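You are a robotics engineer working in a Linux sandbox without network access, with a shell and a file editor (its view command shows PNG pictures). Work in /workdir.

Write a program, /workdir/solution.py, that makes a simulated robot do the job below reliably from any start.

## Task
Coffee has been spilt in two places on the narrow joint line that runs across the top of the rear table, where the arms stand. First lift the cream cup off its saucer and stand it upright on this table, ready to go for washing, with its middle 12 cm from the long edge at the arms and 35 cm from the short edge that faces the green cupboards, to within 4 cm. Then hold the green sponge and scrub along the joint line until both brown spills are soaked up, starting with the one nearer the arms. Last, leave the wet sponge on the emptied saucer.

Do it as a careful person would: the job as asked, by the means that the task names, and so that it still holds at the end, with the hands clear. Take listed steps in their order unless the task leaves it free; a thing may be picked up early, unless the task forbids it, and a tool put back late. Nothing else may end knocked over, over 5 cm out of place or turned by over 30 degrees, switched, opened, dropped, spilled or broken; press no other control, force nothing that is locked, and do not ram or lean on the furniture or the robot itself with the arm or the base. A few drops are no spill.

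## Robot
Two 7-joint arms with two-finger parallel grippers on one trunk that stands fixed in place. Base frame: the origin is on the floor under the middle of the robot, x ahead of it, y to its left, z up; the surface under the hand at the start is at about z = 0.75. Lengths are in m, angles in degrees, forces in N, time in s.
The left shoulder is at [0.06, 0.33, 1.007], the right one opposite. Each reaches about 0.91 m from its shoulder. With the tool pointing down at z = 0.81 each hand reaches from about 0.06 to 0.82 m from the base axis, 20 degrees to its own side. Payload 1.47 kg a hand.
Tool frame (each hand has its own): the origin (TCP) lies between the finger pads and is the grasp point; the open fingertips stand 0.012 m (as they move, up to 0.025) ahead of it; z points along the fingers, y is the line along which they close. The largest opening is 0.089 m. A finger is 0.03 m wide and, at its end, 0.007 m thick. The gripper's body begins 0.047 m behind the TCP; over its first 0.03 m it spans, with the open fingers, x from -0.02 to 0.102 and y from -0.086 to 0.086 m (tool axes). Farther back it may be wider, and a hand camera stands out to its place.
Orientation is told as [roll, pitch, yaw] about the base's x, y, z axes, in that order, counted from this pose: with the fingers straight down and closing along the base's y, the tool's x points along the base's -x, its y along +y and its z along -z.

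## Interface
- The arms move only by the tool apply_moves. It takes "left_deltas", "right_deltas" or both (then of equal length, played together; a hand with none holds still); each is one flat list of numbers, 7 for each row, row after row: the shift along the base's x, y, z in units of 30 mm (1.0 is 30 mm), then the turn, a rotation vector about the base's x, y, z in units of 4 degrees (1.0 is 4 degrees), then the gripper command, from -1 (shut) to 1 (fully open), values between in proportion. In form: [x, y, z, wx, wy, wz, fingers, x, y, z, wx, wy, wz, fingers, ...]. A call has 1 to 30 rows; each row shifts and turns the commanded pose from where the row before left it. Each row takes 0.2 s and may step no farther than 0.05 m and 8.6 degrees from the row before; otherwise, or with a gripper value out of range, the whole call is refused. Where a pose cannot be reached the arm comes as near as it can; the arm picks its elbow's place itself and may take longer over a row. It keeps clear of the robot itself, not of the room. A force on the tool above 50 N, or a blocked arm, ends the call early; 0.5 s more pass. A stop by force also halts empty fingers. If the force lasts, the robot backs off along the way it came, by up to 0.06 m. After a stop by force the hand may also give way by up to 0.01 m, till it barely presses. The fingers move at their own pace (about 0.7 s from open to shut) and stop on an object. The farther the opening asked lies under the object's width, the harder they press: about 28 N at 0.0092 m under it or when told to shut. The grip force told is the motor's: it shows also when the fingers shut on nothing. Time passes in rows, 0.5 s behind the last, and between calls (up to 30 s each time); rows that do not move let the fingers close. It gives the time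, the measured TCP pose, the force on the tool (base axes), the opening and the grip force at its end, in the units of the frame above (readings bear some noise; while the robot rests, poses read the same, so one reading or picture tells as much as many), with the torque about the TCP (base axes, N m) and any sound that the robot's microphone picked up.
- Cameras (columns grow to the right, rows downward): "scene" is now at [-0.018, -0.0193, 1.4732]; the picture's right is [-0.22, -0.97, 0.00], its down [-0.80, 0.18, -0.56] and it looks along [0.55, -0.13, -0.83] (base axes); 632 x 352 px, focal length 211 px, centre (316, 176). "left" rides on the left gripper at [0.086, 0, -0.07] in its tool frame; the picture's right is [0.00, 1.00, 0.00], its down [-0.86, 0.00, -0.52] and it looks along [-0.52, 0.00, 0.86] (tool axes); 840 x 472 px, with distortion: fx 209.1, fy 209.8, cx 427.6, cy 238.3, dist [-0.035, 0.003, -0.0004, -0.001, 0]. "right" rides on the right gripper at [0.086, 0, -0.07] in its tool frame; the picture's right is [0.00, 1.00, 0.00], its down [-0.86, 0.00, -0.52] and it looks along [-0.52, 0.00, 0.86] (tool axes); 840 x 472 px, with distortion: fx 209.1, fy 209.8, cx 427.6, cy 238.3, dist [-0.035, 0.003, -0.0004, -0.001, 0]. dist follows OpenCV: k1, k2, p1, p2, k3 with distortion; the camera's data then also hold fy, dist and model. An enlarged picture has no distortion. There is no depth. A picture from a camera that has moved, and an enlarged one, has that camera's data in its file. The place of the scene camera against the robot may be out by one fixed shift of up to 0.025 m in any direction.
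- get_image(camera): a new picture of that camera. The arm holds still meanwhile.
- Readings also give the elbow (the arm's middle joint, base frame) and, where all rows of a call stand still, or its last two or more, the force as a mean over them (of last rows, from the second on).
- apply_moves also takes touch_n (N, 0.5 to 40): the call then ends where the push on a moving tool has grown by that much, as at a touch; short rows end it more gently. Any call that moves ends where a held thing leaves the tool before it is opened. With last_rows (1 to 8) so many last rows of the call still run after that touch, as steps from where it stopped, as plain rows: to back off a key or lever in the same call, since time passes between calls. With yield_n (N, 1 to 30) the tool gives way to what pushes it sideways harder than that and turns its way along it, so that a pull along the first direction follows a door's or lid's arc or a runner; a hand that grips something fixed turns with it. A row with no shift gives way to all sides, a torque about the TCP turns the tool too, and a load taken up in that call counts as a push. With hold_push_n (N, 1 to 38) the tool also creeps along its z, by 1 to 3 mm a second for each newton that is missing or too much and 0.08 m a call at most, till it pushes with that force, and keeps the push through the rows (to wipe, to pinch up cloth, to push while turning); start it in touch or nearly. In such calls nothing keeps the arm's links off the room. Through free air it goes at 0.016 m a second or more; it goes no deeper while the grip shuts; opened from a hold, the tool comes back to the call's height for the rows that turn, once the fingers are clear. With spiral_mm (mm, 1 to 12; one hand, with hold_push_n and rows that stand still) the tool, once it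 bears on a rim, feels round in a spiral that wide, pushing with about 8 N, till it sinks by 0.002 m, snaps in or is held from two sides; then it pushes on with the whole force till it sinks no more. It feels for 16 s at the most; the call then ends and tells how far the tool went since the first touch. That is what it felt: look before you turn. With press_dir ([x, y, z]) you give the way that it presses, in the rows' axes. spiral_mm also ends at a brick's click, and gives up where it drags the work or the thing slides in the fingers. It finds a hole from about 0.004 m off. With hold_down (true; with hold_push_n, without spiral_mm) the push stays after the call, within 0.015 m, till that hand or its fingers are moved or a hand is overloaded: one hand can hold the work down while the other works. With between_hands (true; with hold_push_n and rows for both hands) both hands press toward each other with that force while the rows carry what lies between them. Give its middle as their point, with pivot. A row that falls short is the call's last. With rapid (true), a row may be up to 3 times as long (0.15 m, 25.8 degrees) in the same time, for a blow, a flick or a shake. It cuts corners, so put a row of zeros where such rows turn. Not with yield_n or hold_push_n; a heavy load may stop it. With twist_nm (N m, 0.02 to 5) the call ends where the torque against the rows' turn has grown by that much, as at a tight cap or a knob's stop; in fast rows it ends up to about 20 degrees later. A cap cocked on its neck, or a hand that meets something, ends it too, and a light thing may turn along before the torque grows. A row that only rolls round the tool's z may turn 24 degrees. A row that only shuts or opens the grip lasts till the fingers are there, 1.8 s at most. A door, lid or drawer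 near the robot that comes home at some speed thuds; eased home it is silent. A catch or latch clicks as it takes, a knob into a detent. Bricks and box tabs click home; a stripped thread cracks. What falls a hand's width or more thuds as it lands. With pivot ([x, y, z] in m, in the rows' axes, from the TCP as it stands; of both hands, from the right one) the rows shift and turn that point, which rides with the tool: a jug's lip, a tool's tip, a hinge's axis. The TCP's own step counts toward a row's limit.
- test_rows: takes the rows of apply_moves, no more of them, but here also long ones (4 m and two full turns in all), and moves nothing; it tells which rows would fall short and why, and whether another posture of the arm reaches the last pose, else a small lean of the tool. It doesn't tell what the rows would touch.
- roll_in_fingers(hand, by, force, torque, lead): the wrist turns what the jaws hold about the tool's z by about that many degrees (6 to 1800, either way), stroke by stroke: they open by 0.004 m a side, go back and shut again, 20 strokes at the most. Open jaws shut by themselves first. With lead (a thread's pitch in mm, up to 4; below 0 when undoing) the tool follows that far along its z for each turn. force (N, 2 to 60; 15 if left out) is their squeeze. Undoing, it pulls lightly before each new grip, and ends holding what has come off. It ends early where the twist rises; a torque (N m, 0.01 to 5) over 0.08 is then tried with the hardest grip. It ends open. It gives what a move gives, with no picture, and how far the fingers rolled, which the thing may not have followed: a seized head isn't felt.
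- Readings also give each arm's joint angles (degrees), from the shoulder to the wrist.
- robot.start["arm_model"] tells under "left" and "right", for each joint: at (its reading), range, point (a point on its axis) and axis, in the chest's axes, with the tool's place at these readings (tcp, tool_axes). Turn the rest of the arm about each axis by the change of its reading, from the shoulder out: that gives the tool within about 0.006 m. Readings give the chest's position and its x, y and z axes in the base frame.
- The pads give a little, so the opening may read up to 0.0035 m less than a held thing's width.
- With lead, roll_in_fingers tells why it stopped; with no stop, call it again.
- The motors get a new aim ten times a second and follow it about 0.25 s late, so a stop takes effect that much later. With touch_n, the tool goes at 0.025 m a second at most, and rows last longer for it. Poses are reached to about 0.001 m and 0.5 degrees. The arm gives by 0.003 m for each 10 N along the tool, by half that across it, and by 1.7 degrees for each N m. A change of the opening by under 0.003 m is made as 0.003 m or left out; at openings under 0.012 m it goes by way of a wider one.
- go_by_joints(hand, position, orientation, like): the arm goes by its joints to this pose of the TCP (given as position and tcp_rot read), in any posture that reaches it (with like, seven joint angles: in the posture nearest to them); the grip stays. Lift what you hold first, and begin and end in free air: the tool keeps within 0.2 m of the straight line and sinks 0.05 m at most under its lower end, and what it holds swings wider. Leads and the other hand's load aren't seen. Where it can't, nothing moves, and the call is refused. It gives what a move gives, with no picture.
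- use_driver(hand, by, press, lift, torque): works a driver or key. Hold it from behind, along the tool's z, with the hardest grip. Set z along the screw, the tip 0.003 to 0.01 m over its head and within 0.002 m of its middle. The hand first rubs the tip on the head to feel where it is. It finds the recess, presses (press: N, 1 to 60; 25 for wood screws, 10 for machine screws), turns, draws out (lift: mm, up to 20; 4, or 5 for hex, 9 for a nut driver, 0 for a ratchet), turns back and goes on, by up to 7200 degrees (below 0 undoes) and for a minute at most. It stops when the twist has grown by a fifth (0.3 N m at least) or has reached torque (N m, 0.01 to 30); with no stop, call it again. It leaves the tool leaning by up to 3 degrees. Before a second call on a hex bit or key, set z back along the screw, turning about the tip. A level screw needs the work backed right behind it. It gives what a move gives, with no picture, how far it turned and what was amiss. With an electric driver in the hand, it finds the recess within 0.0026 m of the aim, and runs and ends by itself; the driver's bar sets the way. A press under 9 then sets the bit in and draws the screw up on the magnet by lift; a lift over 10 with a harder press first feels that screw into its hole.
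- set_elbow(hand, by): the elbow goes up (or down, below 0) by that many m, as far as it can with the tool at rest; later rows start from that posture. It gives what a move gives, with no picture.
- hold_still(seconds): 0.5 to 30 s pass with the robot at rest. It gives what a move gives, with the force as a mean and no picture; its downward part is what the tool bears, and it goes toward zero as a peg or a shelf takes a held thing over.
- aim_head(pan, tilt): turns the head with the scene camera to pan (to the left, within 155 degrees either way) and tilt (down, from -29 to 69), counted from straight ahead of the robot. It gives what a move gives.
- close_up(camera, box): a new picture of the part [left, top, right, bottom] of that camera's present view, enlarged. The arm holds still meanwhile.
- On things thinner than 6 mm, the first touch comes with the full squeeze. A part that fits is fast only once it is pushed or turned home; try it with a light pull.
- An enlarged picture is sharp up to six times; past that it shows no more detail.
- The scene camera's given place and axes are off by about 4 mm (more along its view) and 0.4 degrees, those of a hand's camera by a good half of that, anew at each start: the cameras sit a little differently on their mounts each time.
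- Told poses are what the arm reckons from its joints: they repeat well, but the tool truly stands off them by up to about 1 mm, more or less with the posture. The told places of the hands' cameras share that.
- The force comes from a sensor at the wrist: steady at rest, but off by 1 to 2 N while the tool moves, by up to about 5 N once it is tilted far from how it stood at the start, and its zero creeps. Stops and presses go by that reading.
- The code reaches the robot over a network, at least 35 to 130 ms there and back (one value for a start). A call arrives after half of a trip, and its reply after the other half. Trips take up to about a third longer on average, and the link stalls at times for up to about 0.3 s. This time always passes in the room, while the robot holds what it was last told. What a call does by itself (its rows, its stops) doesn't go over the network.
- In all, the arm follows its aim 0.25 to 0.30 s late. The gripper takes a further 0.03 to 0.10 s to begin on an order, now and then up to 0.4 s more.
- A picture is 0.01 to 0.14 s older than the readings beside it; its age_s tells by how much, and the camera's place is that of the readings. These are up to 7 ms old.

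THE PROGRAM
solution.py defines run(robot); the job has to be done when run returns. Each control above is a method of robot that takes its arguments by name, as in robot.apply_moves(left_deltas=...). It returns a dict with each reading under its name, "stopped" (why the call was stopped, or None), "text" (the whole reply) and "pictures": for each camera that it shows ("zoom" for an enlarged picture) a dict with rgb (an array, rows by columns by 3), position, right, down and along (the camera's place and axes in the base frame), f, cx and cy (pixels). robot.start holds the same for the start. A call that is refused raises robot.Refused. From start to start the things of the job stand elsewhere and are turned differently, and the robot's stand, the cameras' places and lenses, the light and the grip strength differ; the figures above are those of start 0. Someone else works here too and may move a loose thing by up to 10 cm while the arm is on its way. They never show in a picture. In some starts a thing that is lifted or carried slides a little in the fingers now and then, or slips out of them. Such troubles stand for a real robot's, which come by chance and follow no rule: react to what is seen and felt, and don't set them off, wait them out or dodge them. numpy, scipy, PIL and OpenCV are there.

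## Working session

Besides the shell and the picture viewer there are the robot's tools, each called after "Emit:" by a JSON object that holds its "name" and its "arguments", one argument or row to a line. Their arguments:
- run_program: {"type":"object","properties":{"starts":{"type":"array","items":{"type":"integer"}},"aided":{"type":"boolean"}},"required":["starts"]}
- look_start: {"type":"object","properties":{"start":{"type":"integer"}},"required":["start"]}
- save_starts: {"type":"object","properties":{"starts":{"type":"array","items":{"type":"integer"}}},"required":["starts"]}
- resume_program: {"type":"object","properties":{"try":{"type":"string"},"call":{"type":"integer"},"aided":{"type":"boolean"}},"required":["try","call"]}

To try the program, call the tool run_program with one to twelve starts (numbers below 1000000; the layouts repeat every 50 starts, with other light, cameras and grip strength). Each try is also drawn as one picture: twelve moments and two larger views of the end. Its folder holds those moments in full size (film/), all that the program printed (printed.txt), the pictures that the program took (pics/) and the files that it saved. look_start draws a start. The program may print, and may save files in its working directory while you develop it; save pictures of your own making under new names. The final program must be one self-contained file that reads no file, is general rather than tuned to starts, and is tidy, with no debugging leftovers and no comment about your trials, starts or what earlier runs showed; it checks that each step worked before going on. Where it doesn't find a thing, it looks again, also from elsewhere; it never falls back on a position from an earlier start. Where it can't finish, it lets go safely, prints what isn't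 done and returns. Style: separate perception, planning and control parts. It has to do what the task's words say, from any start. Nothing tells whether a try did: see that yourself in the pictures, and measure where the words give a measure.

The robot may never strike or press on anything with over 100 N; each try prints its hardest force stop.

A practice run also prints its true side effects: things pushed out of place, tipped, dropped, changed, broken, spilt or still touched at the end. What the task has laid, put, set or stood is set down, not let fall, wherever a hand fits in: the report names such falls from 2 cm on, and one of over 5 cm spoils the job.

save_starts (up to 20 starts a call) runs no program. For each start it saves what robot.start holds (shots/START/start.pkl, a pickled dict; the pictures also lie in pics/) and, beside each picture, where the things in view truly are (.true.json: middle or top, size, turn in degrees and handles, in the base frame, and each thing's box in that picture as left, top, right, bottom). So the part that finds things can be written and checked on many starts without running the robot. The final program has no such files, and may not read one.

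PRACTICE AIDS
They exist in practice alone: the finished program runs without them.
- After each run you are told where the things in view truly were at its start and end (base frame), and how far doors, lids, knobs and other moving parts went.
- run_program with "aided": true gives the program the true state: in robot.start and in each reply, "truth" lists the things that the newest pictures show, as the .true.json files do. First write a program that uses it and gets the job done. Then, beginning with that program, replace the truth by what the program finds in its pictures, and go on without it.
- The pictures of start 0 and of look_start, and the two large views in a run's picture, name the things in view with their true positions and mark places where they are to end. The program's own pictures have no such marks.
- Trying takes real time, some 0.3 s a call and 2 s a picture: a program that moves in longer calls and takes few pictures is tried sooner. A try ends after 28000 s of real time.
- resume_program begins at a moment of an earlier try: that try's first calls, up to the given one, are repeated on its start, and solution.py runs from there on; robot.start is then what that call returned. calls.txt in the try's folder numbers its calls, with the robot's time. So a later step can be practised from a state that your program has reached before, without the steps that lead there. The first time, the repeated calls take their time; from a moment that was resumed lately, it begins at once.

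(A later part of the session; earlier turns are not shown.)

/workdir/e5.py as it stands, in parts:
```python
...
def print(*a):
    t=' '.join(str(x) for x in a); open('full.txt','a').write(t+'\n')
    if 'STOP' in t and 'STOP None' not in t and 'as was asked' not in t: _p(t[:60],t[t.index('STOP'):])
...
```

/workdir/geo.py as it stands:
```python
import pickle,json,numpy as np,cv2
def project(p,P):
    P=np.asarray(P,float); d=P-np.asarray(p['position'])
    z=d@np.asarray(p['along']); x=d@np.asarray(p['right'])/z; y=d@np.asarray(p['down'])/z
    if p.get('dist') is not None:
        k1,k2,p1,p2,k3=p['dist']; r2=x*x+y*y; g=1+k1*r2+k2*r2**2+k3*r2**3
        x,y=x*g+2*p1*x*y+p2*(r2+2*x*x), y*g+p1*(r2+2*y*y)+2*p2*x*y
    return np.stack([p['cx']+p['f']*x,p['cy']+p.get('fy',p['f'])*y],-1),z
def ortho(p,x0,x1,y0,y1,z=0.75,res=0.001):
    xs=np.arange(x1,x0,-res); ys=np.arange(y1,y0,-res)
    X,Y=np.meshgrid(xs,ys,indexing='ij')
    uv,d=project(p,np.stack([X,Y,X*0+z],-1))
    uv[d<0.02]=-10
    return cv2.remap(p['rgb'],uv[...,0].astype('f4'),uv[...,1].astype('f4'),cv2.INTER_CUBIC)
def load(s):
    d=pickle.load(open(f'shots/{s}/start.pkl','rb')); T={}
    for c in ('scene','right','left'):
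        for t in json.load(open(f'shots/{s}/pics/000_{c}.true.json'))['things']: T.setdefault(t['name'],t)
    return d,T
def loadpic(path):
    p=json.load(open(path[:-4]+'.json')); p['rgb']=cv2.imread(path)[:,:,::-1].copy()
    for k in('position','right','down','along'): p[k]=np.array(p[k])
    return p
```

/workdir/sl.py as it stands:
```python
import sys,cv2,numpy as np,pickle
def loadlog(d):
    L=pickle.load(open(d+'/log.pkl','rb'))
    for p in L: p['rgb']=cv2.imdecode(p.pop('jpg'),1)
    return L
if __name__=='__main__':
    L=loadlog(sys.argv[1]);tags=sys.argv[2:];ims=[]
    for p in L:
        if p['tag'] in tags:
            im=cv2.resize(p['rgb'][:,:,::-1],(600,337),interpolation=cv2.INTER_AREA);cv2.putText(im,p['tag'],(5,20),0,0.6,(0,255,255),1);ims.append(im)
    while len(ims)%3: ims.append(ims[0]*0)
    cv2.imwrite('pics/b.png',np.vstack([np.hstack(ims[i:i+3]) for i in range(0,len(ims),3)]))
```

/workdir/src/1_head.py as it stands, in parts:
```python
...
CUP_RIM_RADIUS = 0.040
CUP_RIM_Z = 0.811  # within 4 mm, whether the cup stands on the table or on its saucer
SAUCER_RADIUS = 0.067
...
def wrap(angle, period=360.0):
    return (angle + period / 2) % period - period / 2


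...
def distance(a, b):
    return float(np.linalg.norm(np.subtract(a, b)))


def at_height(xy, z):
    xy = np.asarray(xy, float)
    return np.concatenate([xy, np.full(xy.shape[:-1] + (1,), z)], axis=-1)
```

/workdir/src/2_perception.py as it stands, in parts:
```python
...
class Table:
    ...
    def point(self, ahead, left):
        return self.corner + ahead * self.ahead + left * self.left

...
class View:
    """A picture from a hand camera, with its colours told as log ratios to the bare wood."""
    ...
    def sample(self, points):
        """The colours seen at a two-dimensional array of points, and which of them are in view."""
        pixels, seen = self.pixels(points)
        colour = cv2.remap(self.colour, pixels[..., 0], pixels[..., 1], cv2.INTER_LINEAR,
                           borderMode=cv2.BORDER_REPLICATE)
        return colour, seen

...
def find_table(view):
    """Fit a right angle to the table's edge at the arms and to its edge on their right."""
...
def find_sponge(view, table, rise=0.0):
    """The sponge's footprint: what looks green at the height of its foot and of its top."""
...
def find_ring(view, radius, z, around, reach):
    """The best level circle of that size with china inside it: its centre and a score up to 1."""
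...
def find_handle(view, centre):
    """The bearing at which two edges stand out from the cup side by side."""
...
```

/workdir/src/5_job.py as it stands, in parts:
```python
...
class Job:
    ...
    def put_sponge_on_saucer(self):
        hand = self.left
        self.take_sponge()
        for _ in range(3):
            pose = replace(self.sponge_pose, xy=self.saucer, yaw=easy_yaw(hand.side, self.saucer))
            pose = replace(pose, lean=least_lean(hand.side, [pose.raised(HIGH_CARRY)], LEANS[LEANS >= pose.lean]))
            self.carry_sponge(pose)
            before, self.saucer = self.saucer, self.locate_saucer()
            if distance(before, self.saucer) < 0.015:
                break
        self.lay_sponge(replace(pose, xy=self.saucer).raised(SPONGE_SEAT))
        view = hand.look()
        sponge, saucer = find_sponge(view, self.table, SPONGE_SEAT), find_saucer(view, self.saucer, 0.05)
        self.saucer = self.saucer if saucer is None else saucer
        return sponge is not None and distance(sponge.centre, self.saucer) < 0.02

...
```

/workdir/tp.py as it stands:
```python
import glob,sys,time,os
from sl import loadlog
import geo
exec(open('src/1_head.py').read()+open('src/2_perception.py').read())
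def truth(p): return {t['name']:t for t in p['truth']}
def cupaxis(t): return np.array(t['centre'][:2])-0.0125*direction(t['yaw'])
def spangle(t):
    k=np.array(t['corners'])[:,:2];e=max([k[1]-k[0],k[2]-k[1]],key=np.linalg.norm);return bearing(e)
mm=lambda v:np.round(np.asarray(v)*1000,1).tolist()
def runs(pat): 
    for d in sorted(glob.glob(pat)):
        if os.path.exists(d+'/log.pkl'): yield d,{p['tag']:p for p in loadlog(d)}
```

View /workdir/pics/a.png

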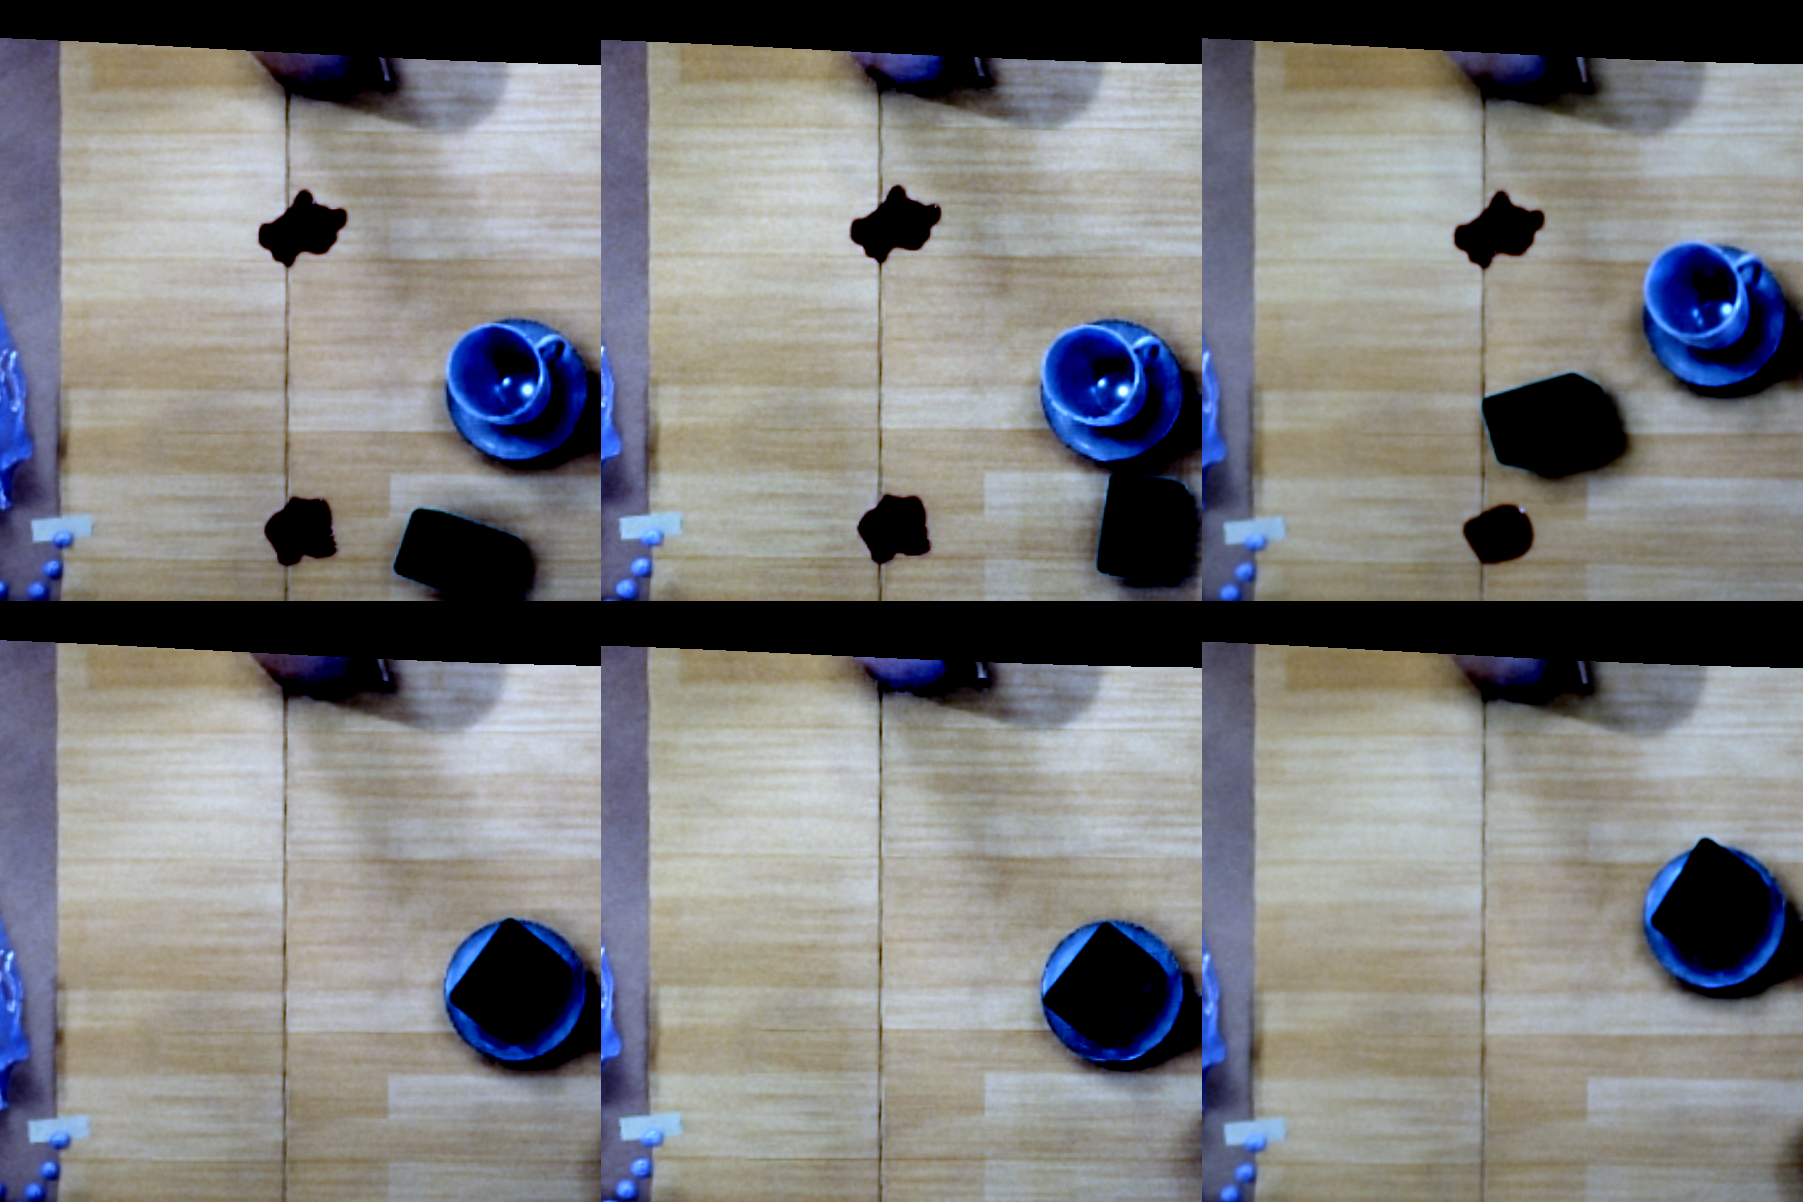

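Emit:
{"name": "run_program", "arguments": {
  "starts": [50,52,53,54,56,58,59,111,114,118,160,165],
  "aided": true
}}

```text
start 50: the program ran to its end; ended at 142 s after 77 calls; force stops 0; side effects: none; picture: runs/010_start50/film.png
truly, at the start (base frame, m): coffee cup middle [0.554, -0.083, 0.783], turned -55.0 degrees; rear table top [0.557, 0.15, 0.75], turned 90.0 degrees; sponge middle [0.441, 0.185, 0.766]; saucer middle [0.547, -0.073, 0.76], turned 90.0 degrees; glasses case lid middle [0.538, -0.228, 0.779], turned to -0.0 degrees (shut 0.0, open 95.0); glasses case middle [0.538, -0.228, 0.759], turned 114.0 degrees; kitchen roll middle [0.819, 0.139, 0.862], turned 90.0 degrees
truly, at the end (base frame, m): coffee cup middle [0.316, -0.225, 0.778], turned -55.0 degrees; rear table top [0.557, 0.15, 0.75], turned 90.0 degrees; sponge middle [0.55, -0.076, 0.778]; saucer middle [0.547, -0.073, 0.76], turned 90.0 degrees; plastic wrapping film middle [0.458, 0.53, 0.754], its own corners [[0.619, 0.476, 0.758], [0.542, 0.68, 0.754], [0.304, 0.574, 0.762], [0.375, 0.421, 0.782]], 90% lying open; glasses case lid middle [0.538, -0.228, 0.779], turned to -0.0 degrees (shut 0.0, open 95.0); glasses case middle [0.538, -0.228, 0.759], turned 114.0 degrees
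truly, parts that move: glasses case lid turns from 0 (shut) to 95 (open) degrees: -0 at the start, -0 to -0 on the way, -0 at the end
Done: the cup is at its place, both spills are soaked up and the sponge is on the saucer.

start 52: the program ran to its end; ended at 151 s after 76 calls; force stops 0; side effects: none; picture: runs/010_start52/film.png
truly, at the start (base frame, m): coffee cup middle [0.515, -0.033, 0.783], turned -55.0 degrees; rear table top [0.557, 0.2, 0.75], turned 90.0 degrees; sponge middle [0.316, -0.028, 0.766]; saucer middle [0.508, -0.023, 0.76], turned 90.0 degrees; glasses case lid middle [0.499, -0.178, 0.779], turned to -0.0 degrees (shut 0.0, open 95.0); glasses case middle [0.499, -0.178, 0.759], turned 114.0 degrees; glass pebble middle [0.226, 0.435, 0.753], turned -110.0 degrees
truly, at the end (base frame, m): coffee cup middle [0.318, -0.176, 0.778], turned -55.0 degrees; rear table top [0.557, 0.2, 0.75], turned 90.0 degrees; sponge middle [0.51, -0.025, 0.778]; saucer middle [0.508, -0.023, 0.76], turned 90.0 degrees; plastic wrapping film middle [0.458, 0.58, 0.754], its own corners [[0.62, 0.526, 0.758], [0.542, 0.729, 0.754], [0.304, 0.624, 0.762], [0.375, 0.471, 0.782]], 90% lying open; glasses case lid middle [0.499, -0.178, 0.779], turned to -0.0 degrees (shut 0.0, open 95.0); glasses case middle [0.499, -0.178, 0.759], turned 114.0 degrees
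truly, parts that move: glasses case lid turns from 0 (shut) to 95 (open) degrees: -0 at the start, -0 to -0 on the way, -0 at the end
Done: the cup is at its place, both spills are soaked up and the sponge is on the saucer.

start 53: the program ran to its end; ended at 142 s after 77 calls; force stops 0; side effects: none; picture: runs/010_start53/film.png
truly, at the start (base frame, m): coffee cup middle [0.693, -0.082, 0.783], turned -55.0 degrees; rear table top [0.607, 0.15, 0.75], turned 90.0 degrees; sponge middle [0.501, 0.17, 0.766]; saucer middle [0.686, -0.073, 0.76], turned 90.0 degrees; glasses case lid middle [0.678, -0.228, 0.779], turned to -0.0 degrees (shut 0.0, open 95.0)
truly, at the end (base frame, m): coffee cup middle [0.37, -0.229, 0.778], turned -55.0 degrees; rear table top [0.607, 0.15, 0.75], turned 90.0 degrees; sponge middle [0.688, -0.074, 0.778]; saucer middle [0.686, -0.073, 0.76], turned 90.0 degrees; plastic wrapping film middle [0.508, 0.53, 0.754], its own corners [[0.669, 0.476, 0.758], [0.592, 0.68, 0.754], [0.354, 0.574, 0.762], [0.425, 0.421, 0.782]], 90% lying open
truly, parts that move: glasses case lid turns from 0 (shut) to 95 (open) degrees: -0 at the start, -0 to -0 on the way, -0 at the end; small easel prop leg turns from 0 (shut) to 39 (open) degrees: 38.9 at the start, 38.9 to 38.9 on the way, 38.9 at the end
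Done: the cup is at its place, both spills are soaked up and the sponge is on the saucer.

start 54: the program ran to its end; ended at 149 s after 77 calls; force stops 0; side effects: none; picture: runs/010_start54/film.png
truly, at the start (base frame, m): coffee cup middle [0.698, -0.121, 0.783], turned -55.0 degrees; rear table top [0.657, 0.15, 0.75], turned 90.0 degrees; sponge middle [0.592, 0.031, 0.766]; saucer middle [0.691, -0.112, 0.76], turned 90.0 degrees; glasses case lid middle [0.683, -0.267, 0.779], turned to -0.0 degrees (shut 0.0, open 95.0); glasses case middle [0.683, -0.267, 0.759], turned 114.0 degrees
truly, at the end (base frame, m): coffee cup middle [0.421, -0.231, 0.778], turned -54.0 degrees; rear table top [0.657, 0.15, 0.75], turned 90.0 degrees; sponge middle [0.692, -0.114, 0.778]; saucer middle [0.691, -0.112, 0.76], turned 90.0 degrees; plastic wrapping film middle [0.558, 0.53, 0.754], its own corners [[0.719, 0.476, 0.758], [0.642, 0.68, 0.754], [0.404, 0.574, 0.762], [0.475, 0.421, 0.782]], 90% lying open
truly, parts that move: glasses case lid turns from 0 (shut) to 95 (open) degrees: -0 at the start, -0 to -0 on the way, -0 at the end; small easel prop leg turns from 0 (shut) to 39 (open) degrees: 38.9 at the start, 38.9 to 38.9 on the way, 38.9 at the end
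Done: the cup is at its place, both spills are soaked up and the sponge is on the saucer.

start 56: the program ran to its end; ended at 162 s after 87 calls; force stops 0; side effects: none; picture: runs/010_start56/film.png
truly, at the start (base frame, m): coffee cup middle [0.701, -0.032, 0.783], turned -55.0 degrees; rear table top [0.607, 0.2, 0.75], turned 90.0 degrees; sponge middle [0.527, -0.075, 0.766]; saucer middle [0.694, -0.023, 0.76], turned 90.0 degrees; glass pebble middle [0.275, 0.435, 0.753], turned -110.0 degrees; glasses case lid middle [0.685, -0.178, 0.779], turned to -0.0 degrees (shut 0.0, open 95.0); glasses case middle [0.685, -0.178, 0.759], turned 114.0 degrees
truly, at the end (base frame, m): coffee cup middle [0.368, -0.175, 0.778], turned -53.0 degrees; rear table top [0.607, 0.2, 0.75], turned 90.0 degrees; sponge middle [0.696, -0.024, 0.778]; saucer middle [0.694, -0.023, 0.76], turned 90.0 degrees; plastic wrapping film middle [0.508, 0.58, 0.754], its own corners [[0.669, 0.526, 0.758], [0.592, 0.73, 0.754], [0.354, 0.624, 0.762], [0.425, 0.471, 0.782]], 90% lying open
truly, parts that move: glasses case lid turns from 0 (shut) to 95 (open) degrees: -0 at the start, -0 to -0 on the way, -0 at the end; small easel prop leg turns from 0 (shut) to 39 (open) degrees: 38.9 at the start, 38.9 to 38.9 on the way, 38.9 at the end
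Trying again: the cup slipped out of the fingers.
Done: the cup is at its place, both spills are soaked up and the sponge is on the saucer.

start 58: the program ran to its end; ended at 144 s after 77 calls; force stops 0; side effects: none; picture: runs/010_start58/film.png
truly, at the start (base frame, m): coffee cup middle [0.598, -0.061, 0.783], turned -55.0 degrees; rear table top [0.557, 0.25, 0.75], turned 90.0 degrees; sponge middle [0.283, 0.131, 0.766]; saucer middle [0.591, -0.051, 0.76], turned 90.0 degrees; glasses case lid middle [0.583, -0.205, 0.779], turned to -0.0 degrees (shut 0.0, open 95.0); glasses case middle [0.583, -0.205, 0.759], turned 114.0 degrees
truly, at the end (base frame, m): coffee cup middle [0.318, -0.13, 0.778], turned -52.0 degrees; rear table top [0.557, 0.25, 0.75], turned 90.0 degrees; sponge middle [0.595, -0.054, 0.778]; saucer middle [0.591, -0.051, 0.76], turned 90.0 degrees; plastic wrapping film middle [0.458, 0.63, 0.754], its own corners [[0.619, 0.576, 0.758], [0.542, 0.78, 0.754], [0.304, 0.674, 0.762], [0.375, 0.521, 0.782]], 90% lying open; glasses case lid middle [0.583, -0.205, 0.779], turned to -0.0 degrees (shut 0.0, open 95.0); glasses case middle [0.583, -0.205, 0.759], turned 114.0 degrees
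truly, parts that move: glasses case lid turns from 0 (shut) to 95 (open) degrees: -0 at the start, -0 to -0 on the way, -0 at the end; small easel prop leg turns from 0 (shut) to 39 (open) degrees: 38.9 at the start, 38.9 to 38.9 on the way, 38.9 at the end
Done: the cup is at its place, both spills are soaked up and the sponge is on the saucer.

start 59: the program ran to its end; ended at 145 s after 76 calls; force stops 0; side effects: none; picture: runs/010_start59/film.png
truly, at the start (base frame, m): coffee cup middle [0.569, -0.033, 0.783], turned -55.0 degrees; rear table top [0.607, 0.2, 0.75], turned 90.0 degrees; sponge middle [0.398, 0.015, 0.766]; saucer middle [0.562, -0.023, 0.76], turned 90.0 degrees; glasses case lid middle [0.554, -0.178, 0.779], turned to -0.0 degrees (shut 0.0, open 95.0); glasses case middle [0.554, -0.178, 0.759], turned 114.0 degrees; glass pebble middle [0.339, 0.449, 0.753], turned 130.0 degrees; glass pebble middle [0.275, 0.435, 0.753], turned -110.0 degrees; glass pebble middle [0.317, 0.464, 0.753], turned 170.0 degrees
truly, at the end (base frame, m): coffee cup middle [0.37, -0.178, 0.778], turned -55.0 degrees; rear table top [0.607, 0.2, 0.75], turned 90.0 degrees; sponge middle [0.566, -0.026, 0.778]; saucer middle [0.562, -0.023, 0.76], turned 90.0 degrees; plastic wrapping film middle [0.508, 0.58, 0.754], its own corners [[0.669, 0.526, 0.758], [0.592, 0.73, 0.754], [0.354, 0.624, 0.762], [0.425, 0.471, 0.782]], 90% lying open; glasses case lid middle [0.554, -0.178, 0.779], turned to -0.0 degrees (shut 0.0, open 95.0); glasses case middle [0.554, -0.178, 0.759], turned 114.0 degrees
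truly, parts that move: glasses case lid turns from 0 (shut) to 95 (open) degrees: -0 at the start, -0 to -0 on the way, -0 at the end
Done: the cup is at its place, both spills are soaked up and the sponge is on the saucer.

start 111: the program ran to its end; ended at 143 s after 76 calls; force stops 0; side effects: none; picture: runs/010_start111/film.png
truly, at the start (base frame, m): coffee cup middle [0.654, 0.017, 0.783], turned -55.0 degrees; rear table top [0.557, 0.25, 0.75], turned 90.0 degrees; sponge middle [0.464, 0.257, 0.766]; saucer middle [0.647, 0.027, 0.76], turned 90.0 degrees; glasses case lid middle [0.639, -0.128, 0.779], turned to -0.0 degrees (shut 0.0, open 95.0); glasses case middle [0.639, -0.128, 0.759], turned 114.0 degrees; plastic wrapping film middle [0.458, 0.63, 0.754], its own corners [[0.619, 0.576, 0.758], [0.542, 0.78, 0.754], [0.304, 0.674, 0.762], [0.375, 0.521, 0.782]], 90% lying open
truly, at the end (base frame, m): coffee cup middle [0.317, -0.129, 0.778], turned -55.0 degrees; rear table top [0.557, 0.25, 0.75], turned 90.0 degrees; sponge middle [0.649, 0.026, 0.778]; saucer middle [0.647, 0.027, 0.76], turned 90.0 degrees; plastic wrapping film middle [0.458, 0.63, 0.754], its own corners [[0.619, 0.576, 0.758], [0.542, 0.78, 0.754], [0.304, 0.674, 0.762], [0.375, 0.521, 0.782]], 90% lying open
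truly, parts that move: glasses case lid turns from 0 (shut) to 95 (open) degrees: -0 at the start, -0 to -0 on the way, -0 at the end; small easel prop leg turns from 0 (shut) to 39 (open) degrees: 38.9 at the start, 38.9 to 38.9 on the way, 38.9 at the end
Done: the cup is at its place, both spills are soaked up and the sponge is on the saucer.

start 114: the program ran to its end; ended at 151 s after 76 calls; force stops 0; side effects: none; picture: runs/010_start114/film.png
truly, at the start (base frame, m): coffee cup middle [0.542, 0.017, 0.783], turned -55.0 degrees; rear table top [0.557, 0.25, 0.75], turned 90.0 degrees; sponge middle [0.304, 0.107, 0.766]; saucer middle [0.535, 0.027, 0.76], turned 90.0 degrees; glasses case lid middle [0.527, -0.128, 0.779], turned to -0.0 degrees (shut 0.0, open 95.0); glasses case middle [0.527, -0.128, 0.759], turned 114.0 degrees; glass pebble middle [0.318, 0.489, 0.753], turned 90.0 degrees; glass pebble middle [0.267, 0.514, 0.753], turned 170.0 degrees; plastic wrapping film middle [0.458, 0.63, 0.754], its own corners [[0.619, 0.576, 0.758], [0.542, 0.78, 0.754], [0.304, 0.674, 0.762], [0.375, 0.521, 0.782]], 90% lying open; glass pebble middle [0.267, 0.554, 0.753], turned -70.0 degrees; kitchen roll middle [0.819, 0.239, 0.862], turned 90.0 degrees
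truly, at the end (base frame, m): coffee cup middle [0.319, -0.119, 0.778], turned -55.0 degrees; rear table top [0.557, 0.25, 0.75], turned 90.0 degrees; sponge middle [0.537, 0.025, 0.778]; saucer middle [0.535, 0.027, 0.76], turned 90.0 degrees; plastic wrapping film middle [0.458, 0.63, 0.754], its own corners [[0.619, 0.576, 0.758], [0.542, 0.78, 0.754], [0.304, 0.674, 0.762], [0.375, 0.521, 0.782]], 90% lying open
truly, parts that move: glasses case lid turns from 0 (shut) to 95 (open) degrees: -0 at the start, -0 to -0 on the way, -0 at the end
Done: the cup is at its place, both spills are soaked up and the sponge is on the saucer.

start 118: the program ran to its end; ended at 146 s after 76 calls; force stops 0; side effects: none; picture: runs/010_start118/film.png
truly, at the start (base frame, m): coffee cup middle [0.698, -0.122, 0.783], turned -55.0 degrees; rear table top [0.657, 0.15, 0.75], turned 90.0 degrees; sponge middle [0.378, -0.018, 0.766]; saucer middle [0.691, -0.113, 0.76], turned 90.0 degrees; glasses case lid middle [0.683, -0.267, 0.779], turned to -0.0 degrees (shut 0.0, open 95.0); glasses case middle [0.683, -0.267, 0.759], turned 114.0 degrees
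truly, at the end (base frame, m): coffee cup middle [0.42, -0.229, 0.778], turned -55.0 degrees; rear table top [0.657, 0.15, 0.75], turned 90.0 degrees; sponge middle [0.691, -0.113, 0.778]; saucer middle [0.691, -0.113, 0.76], turned 90.0 degrees; plastic wrapping film middle [0.558, 0.53, 0.754], its own corners [[0.719, 0.476, 0.758], [0.642, 0.68, 0.754], [0.404, 0.574, 0.762], [0.475, 0.421, 0.782]], 90% lying open
truly, parts that move: glasses case lid turns from 0 (shut) to 95 (open) degrees: -0 at the start, -0 to -0 on the way, -0 at the end; small easel prop leg turns from 0 (shut) to 39 (open) degrees: 38.9 at the start, 38.9 to 38.9 on the way, 38.9 at the end
Done: the cup is at its place, both spills are soaked up and the sponge is on the saucer.

start 160: the program ran to its end; ended at 148 s after 75 calls; force stops 0; side effects: none; picture: runs/010_start160/film.png
truly, at the start (base frame, m): coffee cup middle [0.566, -0.033, 0.783], turned -55.0 degrees; rear table top [0.607, 0.2, 0.75], turned 90.0 degrees; sponge middle [0.417, -0.022, 0.766]; saucer middle [0.559, -0.023, 0.76], turned 90.0 degrees; glasses case lid middle [0.55, -0.178, 0.779], turned to -0.0 degrees (shut 0.0, open 95.0); glasses case middle [0.55, -0.178, 0.759], turned 114.0 degrees; kitchen roll middle [0.869, 0.189, 0.862], turned 90.0 degrees; plastic wrapping film middle [0.508, 0.58, 0.754], its own corners [[0.669, 0.526, 0.758], [0.592, 0.73, 0.754], [0.354, 0.624, 0.762], [0.425, 0.471, 0.782]], 90% lying open; flat paintbrush middle [0.72, 0.64, 0.755], turned -81.0 degrees
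truly, at the end (base frame, m): coffee cup middle [0.369, -0.181, 0.778], turned -54.0 degrees; rear table top [0.607, 0.2, 0.75], turned 90.0 degrees; sponge middle [0.561, -0.024, 0.778]; saucer middle [0.559, -0.023, 0.76], turned 90.0 degrees; plastic wrapping film middle [0.508, 0.58, 0.754], its own corners [[0.669, 0.526, 0.758], [0.592, 0.73, 0.754], [0.354, 0.624, 0.762], [0.425, 0.471, 0.782]], 90% lying open; glasses case lid middle [0.55, -0.178, 0.779], turned to -0.0 degrees (shut 0.0, open 95.0); glasses case middle [0.55, -0.178, 0.759], turned 114.0 degrees
truly, parts that move: glasses case lid turns from 0 (shut) to 95 (open) degrees: -0 at the start, -0 to -0 on the way, -0 at the end
Done: the cup is at its place, both spills are soaked up and the sponge is on the saucer.

start 165: the program ran to its end; ended at 148 s after 79 calls; force stops 0; side effects: none; picture: runs/010_start165/film.png
truly, at the start (base frame, m): coffee cup middle [0.533, -0.033, 0.783], turned -55.0 degrees; rear table top [0.607, 0.2, 0.75], turned 90.0 degrees; sponge middle [0.331, -0.009, 0.766]; saucer middle [0.526, -0.023, 0.76], turned 90.0 degrees; glasses case lid middle [0.517, -0.178, 0.779], turned to -0.0 degrees (shut 0.0, open 95.0); glasses case middle [0.517, -0.178, 0.759], turned 114.0 degrees; glass pebble middle [0.275, 0.435, 0.753], turned -110.0 degrees; glass pebble middle [0.298, 0.481, 0.753], turned -150.0 degrees
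truly, at the end (base frame, m): coffee cup middle [0.369, -0.176, 0.778], turned -54.0 degrees; rear table top [0.607, 0.2, 0.75], turned 90.0 degrees; sponge middle [0.529, -0.026, 0.778]; saucer middle [0.526, -0.023, 0.76], turned 90.0 degrees; plastic wrapping film middle [0.508, 0.58, 0.754], its own corners [[0.669, 0.526, 0.758], [0.592, 0.73, 0.754], [0.354, 0.624, 0.762], [0.425, 0.471, 0.782]], 90% lying open; glasses case lid middle [0.517, -0.178, 0.779], turned to -0.0 degrees (shut 0.0, open 95.0); glasses case middle [0.517, -0.178, 0.759], turned 114.0 degrees
truly, parts that move: glasses case lid turns from 0 (shut) to 95 (open) degrees: -0 at the start, -0 to -0 on the way, -0 at the end
Done: the cup is at its place, both spills are soaked up and the sponge is on the saucer.
```

```bash
cd /workdir && sed -n 12,48p runs/010_start56/full.txt | cut -c1-230; cat > ba.py <<'EOF'
import sys
from tp import *
rows=[]
for d in sys.argv[1:]:
    L=loadlog(d)
    R=[p for p in L if p['side']=='right' and 'search' in p['tag']]
    tb=find_table(View(R[0]));r=[]
    for p in (R[0],R[-1]):
        v=View(p);a,l=np.meshgrid(np.arange(0.6,0.0,-0.0015),np.arange(0.84,0.62,-0.0015),indexing='ij');g=tb.point(a[...,None],l[...,None])
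        col,seen=v.sample(at_height(g,0.75));r.append(np.clip(col[...,::-1]*300+140,0,255)*seen[...,None])
    im=np.ascontiguousarray(np.vstack(r));cv2.putText(im,d.split('start')[-1],(5,20),0,0.6,(0,255,255),2);rows.append(im)
cv2.imwrite('pics/a.png',np.hstack(rows).astype('u1'))
EOF
python3 ba.py runs/010_*
```

```text
LOOK right 4_stand_cup_aside/move_cup/look [('coffee', [0.701, -0.032, 0.783], 0), ('sponge', [0.527, -0.075, 0.766], None), ('saucer', [0.694, -0.023, 0.76], 0)]
t=23.1 right stand_cup_aside/move_cup/take_cup/move [0.655, -0.0408, 0.8763] [0.1, 30.0, -154.3] F [-0.3, 0.1, -0.2] w 0.0888 0.1 J [15.9, 27.2, 9.9, 109.0, -14.4, 14.5, 10.9] E [0.231, -0.2719, 1.244] 
LOOK right 5_stand_cup_aside/move_cup/take_cup/measure_cup/look [('coffee', [0.701, -0.032, 0.783], 0), ('sponge', [0.527, -0.075, 0.766], None), ('saucer', [0.694, -0.023, 0.76], 0)]
t=26.1 right stand_cup_aside/move_cup/take_cup/move [0.6909, -0.0225, 0.86] [0.0, 11.9, 135.6] F [-0.2, -0.1, 0.1] w 0.0888 0.0 J [34.8, 52.3, -9.8, 58.8, -4.0, 66.0, 74.8] E [0.282, -0.1869, 1.1449] 
LOOK right 6_stand_cup_aside/move_cup/take_cup/measure_cup/look [('coffee', [0.701, -0.032, 0.783], 0), ('sponge', [0.527, -0.075, 0.766], None), ('saucer', [0.694, -0.023, 0.76], 0)]
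t=27.1 right stand_cup_aside/move_cup/take_cup/move [0.6932, -0.0243, 0.8367] [0.0, 11.9, 134.6] F [-0.1, 0.1, -0.4] w 0.0888 0.1 J [34.7, 54.0, -10.0, 59.6, -3.8, 63.6, 76.0] E [0.2851, -0.1852, 1.1381] 
t=29.5 right stand_cup_aside/move_cup/take_cup/feel_to [0.6937, -0.023, 0.7946] [0.0, 11.9, 135.2] F [-0.4, 0.1, 0.1] w 0.0888 0.1 J [34.6, 57.1, -9.7, 61.0, -3.8, 59.0, 76.2] E [0.291, -0.182, 1.1219] 
t=30.9 right move_cup/take_cup/grip/_set_opening [0.6939, -0.0227, 0.7967] [-0.2, 12.2, 135.1] F [-0.6, -0.4, 2.3] w 0.0831 28.3 J [34.8, 56.8, -9.9, 61.3, -4.0, 58.8, 76.5] E [0.2902, -0.181, 1.1239] 
t=32.4 right stand_cup_aside/move_cup/move [0.6926, -0.0232, 0.8387] [-0.1, 12.1, 135.1] F [-0.2, 0.2, 0.0] w 0.0687 0.0 J [34.9, 53.6, -10.0, 60.1, -4.0, 63.3, 75.7] E [0.284, -0.1849, 1.1389] STOP stopped in row 3 (right hand): 
t=34.5 right stand_cup_aside/withdraw/release/_set_opening [0.6927, -0.0231, 0.8374] [-0.1, 12.1, 135.1] F [-0.1, 0.1, 0.0] w 0.0888 0.1 J [34.9, 53.7, -10.0, 60.2, -4.0, 63.2, 75.7] E [0.284, -0.1849, 1.1389] 
t=35.5 right stand_cup_aside/withdraw/rise_to/move [0.6923, -0.0232, 0.8804] [-0.1, 12.1, 135.1] F [0.2, 0.1, -0.6] w 0.0888 0.1 J [34.8, 51.6, -10.1, 56.7, -3.9, 68.6, 74.9] E [0.2799, -0.188, 1.1481] 
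t=38.6 right stand_cup_aside/move_cup/search/move [0.3202, -0.2104, 1.0994] [0.2, 28.0, -179.8] F [-0.1, 0.1, -0.1] w 0.0888 0.2 J [47.2, -59.0, -5.4, 146.6, -24.8, 72.5, 46.9] E [-0.0891, -0.4978, 1.2032] 
LOOK right 7_stand_cup_aside/move_cup/search/look [('coffee', [0.696, -0.016, 0.783], 0), ('sponge', [0.527, -0.075, 0.766], None), ('saucer', [0.694, -0.023, 0.76], 0)]
LOOK right 8_stand_cup_aside/move_cup/look [('coffee', [0.696, -0.016, 0.783], 0), ('sponge', [0.527, -0.075, 0.766], None), ('saucer', [0.694, -0.023, 0.76], 0)]
t=42.0 right stand_cup_aside/move_cup/take_cup/move [0.6508, -0.024, 0.876] [-0.2, 29.9, -152.9] F [0.3, 0.0, 0.2] w 0.0888 0.0 J [40.0, 28.2, -12.7, 107.7, 17.5, 15.4, -12.5] E [0.2079, -0.221, 1.2409] 
LOOK right 9_stand_cup_aside/move_cup/take_cup/measure_cup/look [('coffee', [0.696, -0.016, 0.783], 0), ('sponge', [0.527, -0.075, 0.766], None), ('saucer', [0.694, -0.023, 0.76], 0)]
t=44.6 right stand_cup_aside/move_cup/take_cup/move [0.6848, -0.0058, 0.8588] [0.3, 12.3, 139.0] F [-0.1, 0.1, -0.7] w 0.0888 0.0 J [49.7, 57.5, -36.6, 57.9, 20.2, 67.5, 62.8] E [0.258, -0.1438, 1.1289] 
LOOK right 10_stand_cup_aside/move_cup/take_cup/measure_cup/look [('coffee', [0.696, -0.016, 0.783], 0), ('sponge', [0.527, -0.075, 0.766], None), ('saucer', [0.694, -0.023, 0.76], 0)]
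t=45.8 right stand_cup_aside/move_cup/take_cup/move [0.6866, -0.0058, 0.8374] [-0.3, 11.7, 139.1] F [0.0, -0.1, -0.1] w 0.0888 0.0 J [49.4, 58.6, -35.6, 59.5, 21.0, 64.5, 62.3] E [0.2601, -0.1431, 1.1228] 
t=48.2 right stand_cup_aside/move_cup/take_cup/feel_to [0.688, -0.0065, 0.795] [0.1, 12.3, 139.1] F [0.3, 0.4, 0.1] w 0.0888 0.0 J [49.2, 62.0, -34.6, 60.4, 21.2, 60.3, 62.9] E [0.265, -0.1379, 1.106] 
t=49.5 right move_cup/take_cup/grip/_set_opening [0.6879, -0.0072, 0.7954] [0.1, 12.3, 139.1] F [-0.3, -0.2, 0.4] w 0.0831 28.2 J [49.3, 61.9, -34.7, 60.6, 21.2, 60.3, 62.9] E [0.2651, -0.1381, 1.1071] 
t=50.9 right stand_cup_aside/move_cup/move [0.6875, -0.0058, 0.8378] [-0.2, 12.1, 139.0] F [-0.2, 0.1, -1.5] w 0.0831 27.8 J [49.1, 58.6, -35.1, 59.1, 20.0, 64.5, 62.9] E [0.261, -0.1442, 1.123] 
t=55.7 right stand_cup_aside/move_cup/move [0.3598, -0.1656, 0.8384] [0.4, 11.7, 139.1] F [0.2, 0.1, -1.7] w 0.0831 27.9 J [89.1, -22.2, -56.7, 153.1, -43.9, 45.8, 108.1] E [0.1029, -0.415, 1.289] 
t=58.7 right stand_cup_aside/move_cup/lower_to_rest/feel_to [0.3609, -0.166, 0.7911] [-0.2, 12.0, 138.9] F [-0.2, 0.0, -1.5] w 0.0831 28.3 J [94.6, -8.6, -64.8, 155.6, -40.6, 30.1, 106.7] E [0.1091, -0.3479, 1.2999] STOP stopped i
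t=59.6 right stand_cup_aside/move_cup/withdraw/feel_to [0.3614, -0.1657, 0.7906] [-0.3, 12.1, 138.9] F [-0.2, 0.0, 0.1] w 0.0831 27.9 J [94.6, -8.2, -64.8, 155.6, -40.4, 29.8, 106.5] E [0.1091, -0.346, 1.2999] STOP stopped in row 
t=61.0 right move_cup/withdraw/release/_set_opening [0.3614, -0.1657, 0.7906] [-0.3, 12.1, 138.9] F [-0.3, -0.2, 0.0] w 0.0888 0.1 J [94.6, -8.3, -64.8, 155.6, -40.4, 29.8, 106.5] E [0.1091, -0.346, 1.2999] 
t=62.2 right move_cup/withdraw/rise_to/move [0.3615, -0.1654, 0.8803] [0.0, 12.2, 139.1] F [-0.6, 0.3, 0.0] w 0.0888 0.1 J [86.8, -29.8, -50.8, 150.4, -43.4, 56.0, 107.7] E [0.094, -0.4489, 1.2781] 
t=64.0 right stand_cup_aside/move_cup/search/move [0.3189, -0.2104, 1.0989] [0.1, 28.0, 179.8] F [-0.3, -0.6, -0.4] w 0.0888 0.0 J [84.6, -66.5, -21.0, 143.7, -46.2, 91.5, 69.4] E [0.0548, -0.58, 1.1692] 
LOOK right 11_stand_cup_aside/move_cup/search/look [('coffee', [0.368, -0.175, 0.778], 0), ('sponge', [0.527, -0.075, 0.766], None), ('saucer', [0.694, -0.023, 0.76], 0)]
t=66.0 right stand_cup_aside/park/move [0.3597, -0.42, 1.0809] [-0.3, 14.8, 179.8] F [-0.2, 0.2, 0.2] w 0.0888 0.1 J [74.3, -84.0, -36.3, 133.0, -54.0, 109.7, 39.5] E [0.012, -0.6151, 1.0799] 
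t=67.8 left scrub_once/take_sponge/search/move [0.3197, 0.2095, 1.1001] [0.0, 28.0, -179.6] F [-0.6, 0.3, 0.3] w 0.0888 0.1 J [-2.4, -65.7, 21.5, 147.3, 15.0, 68.9, 10.1] E [-0.1862, 0.3002, 1.1721] 
LOOK left 12_scrub_once/take_sponge/search/look [('coffee', [0.368, -0.175, 0.778], 0), ('sponge', [0.527, -0.075, 0.766], None), ('saucer', [0.694, -0.023, 0.76], 0)]
t=72.4 left scrub_once/take_sponge/move [0.5247, -0.0735, 0.8744] [0.1, 8.3, 71.7] F [0.1, 0.2, 0.1] w 0.0888 0.1 J [19.7, 33.1, 23.5, 91.0, -5.9, 55.4, -65.6] E [0.241, 0.243, 1.2261] 
LOOK left 13_scrub/scrub_once/take_sponge/look [('coffee', [0.368, -0.175, 0.778], 0), ('sponge', [0.527, -0.075, 0.766], None), ('saucer', [0.694, -0.023, 0.76], 0)]
t=74.5 left scrub_once/take_sponge/move [0.528, -0.074, 0.8279] [0.2, 7.8, 73.1] F [0.1, 0.3, 0.3] w 0.0888 0.2 J [20.8, 37.2, 22.1, 92.4, -7.6, 50.0, -63.8] E [0.255, 0.2351, 1.211] 
t=76.9 left scrub_once/take_sponge/feel_to [0.5279, -0.073, 0.7838] [-0.2, 7.9, 73.1] F [0.1, 0.2, 0.3] w 0.0888 0.3 J [21.3, 41.0, 21.0, 94.1, -9.0, 44.3, -63.5] E [0.2672, 0.2292, 1.1959] 
t=78.5 left scrub_once/take_sponge/grip/_set_opening [0.5289, -0.0735, 0.7871] [-0.4, 7.9, 73.1] F [-0.2, 1.0, 4.2] w 0.0429 8.5 J [21.3, 40.7, 21.1, 94.0, -9.0, 44.4, -63.5] E [0.266, 0.23, 1.1972] 
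```

View /workdir/pics/a.png

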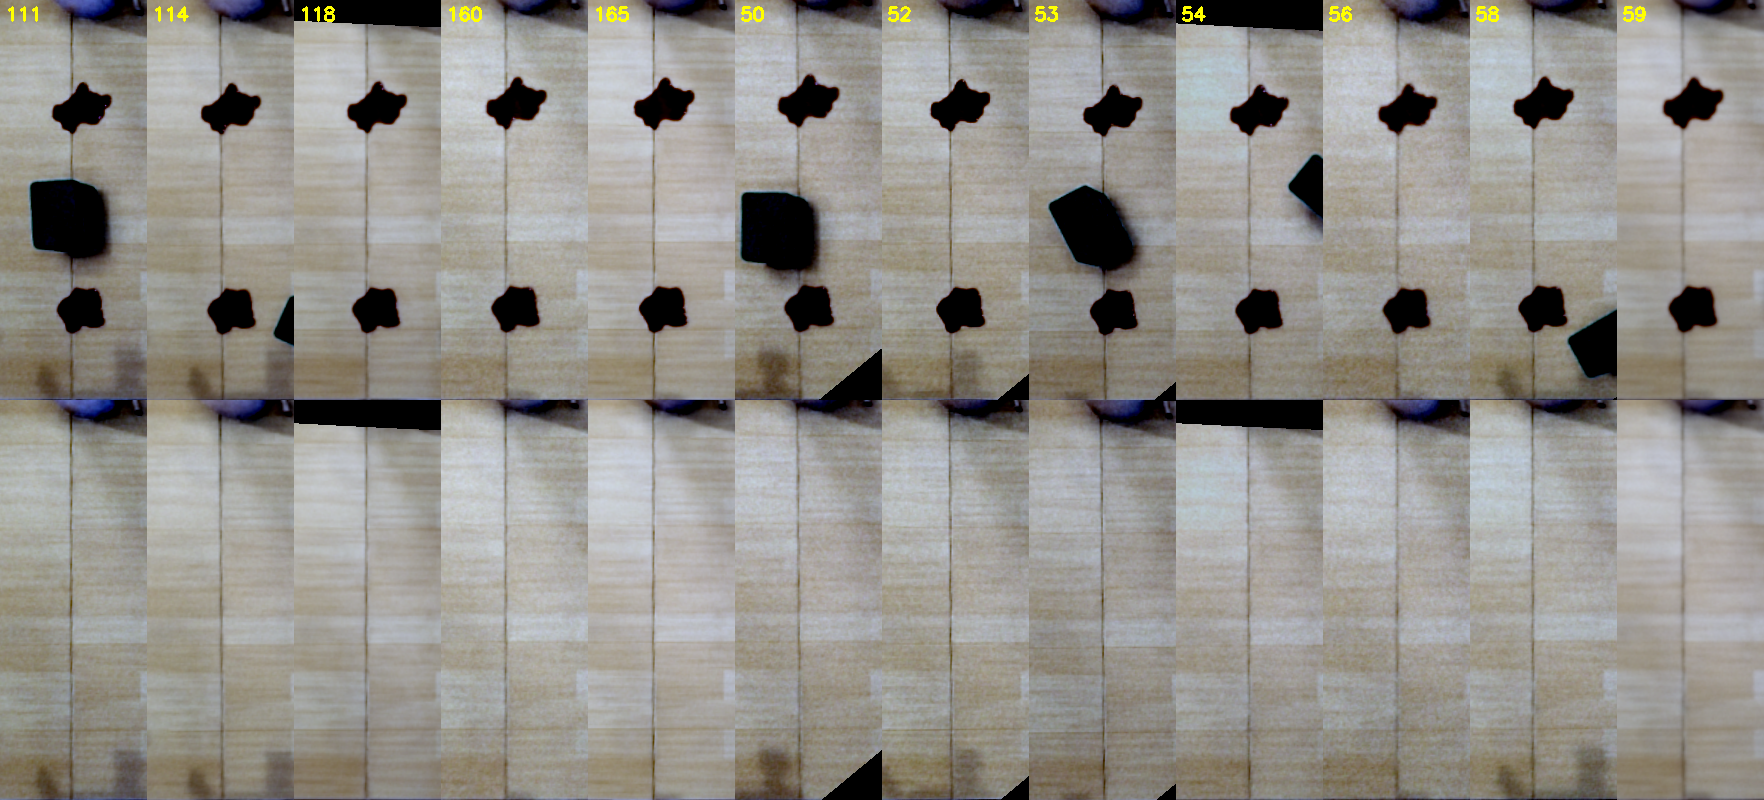

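```bash
cd /workdir && grep -n -i "left the\|stopped" runs/010_start56/calls.txt | head -5 | cut -c1-300; cat > mg.py <<'EOF'
import sys
from tp import *
for d in sys.argv[1:]:
    L=loadlog(d);o=[d.split('start')[-1]]
    T=truth(L[0]);top=np.array(T['rear table'].get('top',T['rear table']['centre'])[:2])
    v0=View(L[0]);tb=find_table(v0);o+=['tb',mm(tb.corner-(top-[0.367,0.72])),tb.angle]
    wa=(tb.point(0.3,0.5),0.42)
    sc=lambda v,R,z,a,r:find_ring(v,R,z,a,r)
    c,s=sc(v0,SAUCER_RADIUS,0.77,*wa);o+=['sau %.2f %.0f'%(s,1000*distance(c,T['saucer']['centre'][:2]))]
    first={};moved=[]
    for p in L:
        if 'tag' not in p or p['side']=='scene': continue
        t=truth(p);v=View(p,p['holding']);g=p['tag']
        if 'move_cup/search' in g:
            c,s=sc(v,CUP_RIM_RADIUS,CUP_RIM_Z,*wa);o+=['cup %.2f %.0f'%(s,1000*distance(c,cupaxis(t['coffee cup'])))]
        if 'measure_cup' in g:
            a=cupaxis(t['coffee cup']);c,s=sc(v,CUP_RIM_RADIUS,CUP_RIM_Z,a,0.14);o+=['m %.2f h%.0f'%(s,wrap(find_handle(v,c)-t['coffee cup']['yaw']))]
        if 'take_sponge' in g:
            s=find_sponge(v,tb);o+=['sp %.0f a%.0f %d'%(1000*distance(s.centre,t['sponge']['centre'][:2]),wrap(s.angle-spangle(t['sponge']),180),s.whole)]
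        if 'locate_saucer' in g or g.endswith('put_sponge_on_saucer/look'):
            a=np.array(t['saucer']['centre'][:2]);c,s=sc(v,SAUCER_RADIUS,0.77,a,0.13 if 'locate' in g else 0.05);o+=['S %.2f %.0f'%(s,1000*distance(c,a))]
    print(*o)
EOF
python3 mg.py runs/010_*
```

```text
Traceback (most recent call last):
  File "/workdir/mg.py", line 5, in <module>
    T=truth(L[0]);top=np.array(T['rear table'].get('top',T['rear table']['centre'])[:2])
                                                         ~~~~~~~~~~~~~~~^^^^^^^^^^
KeyError: 'centre'
```

```bash
cd /workdir && python3 - <<'EOF'
from tp import *
ims=[]
for d in ['runs/010_start54','runs/010_start111','runs/010_start59']:
    L=loadlog(d)
    for p in L:
        if p['side']=='left' and p['holding']:
            im=cv2.resize(p['rgb'][:,:,::-1],(600,337),interpolation=cv2.INTER_AREA);ims.append(im)
cv2.imwrite('pics/b.png',np.vstack([np.hstack(ims[i:i+3]) for i in range(0,len(ims),3)]))
EOF
```

```text
(no output)
```

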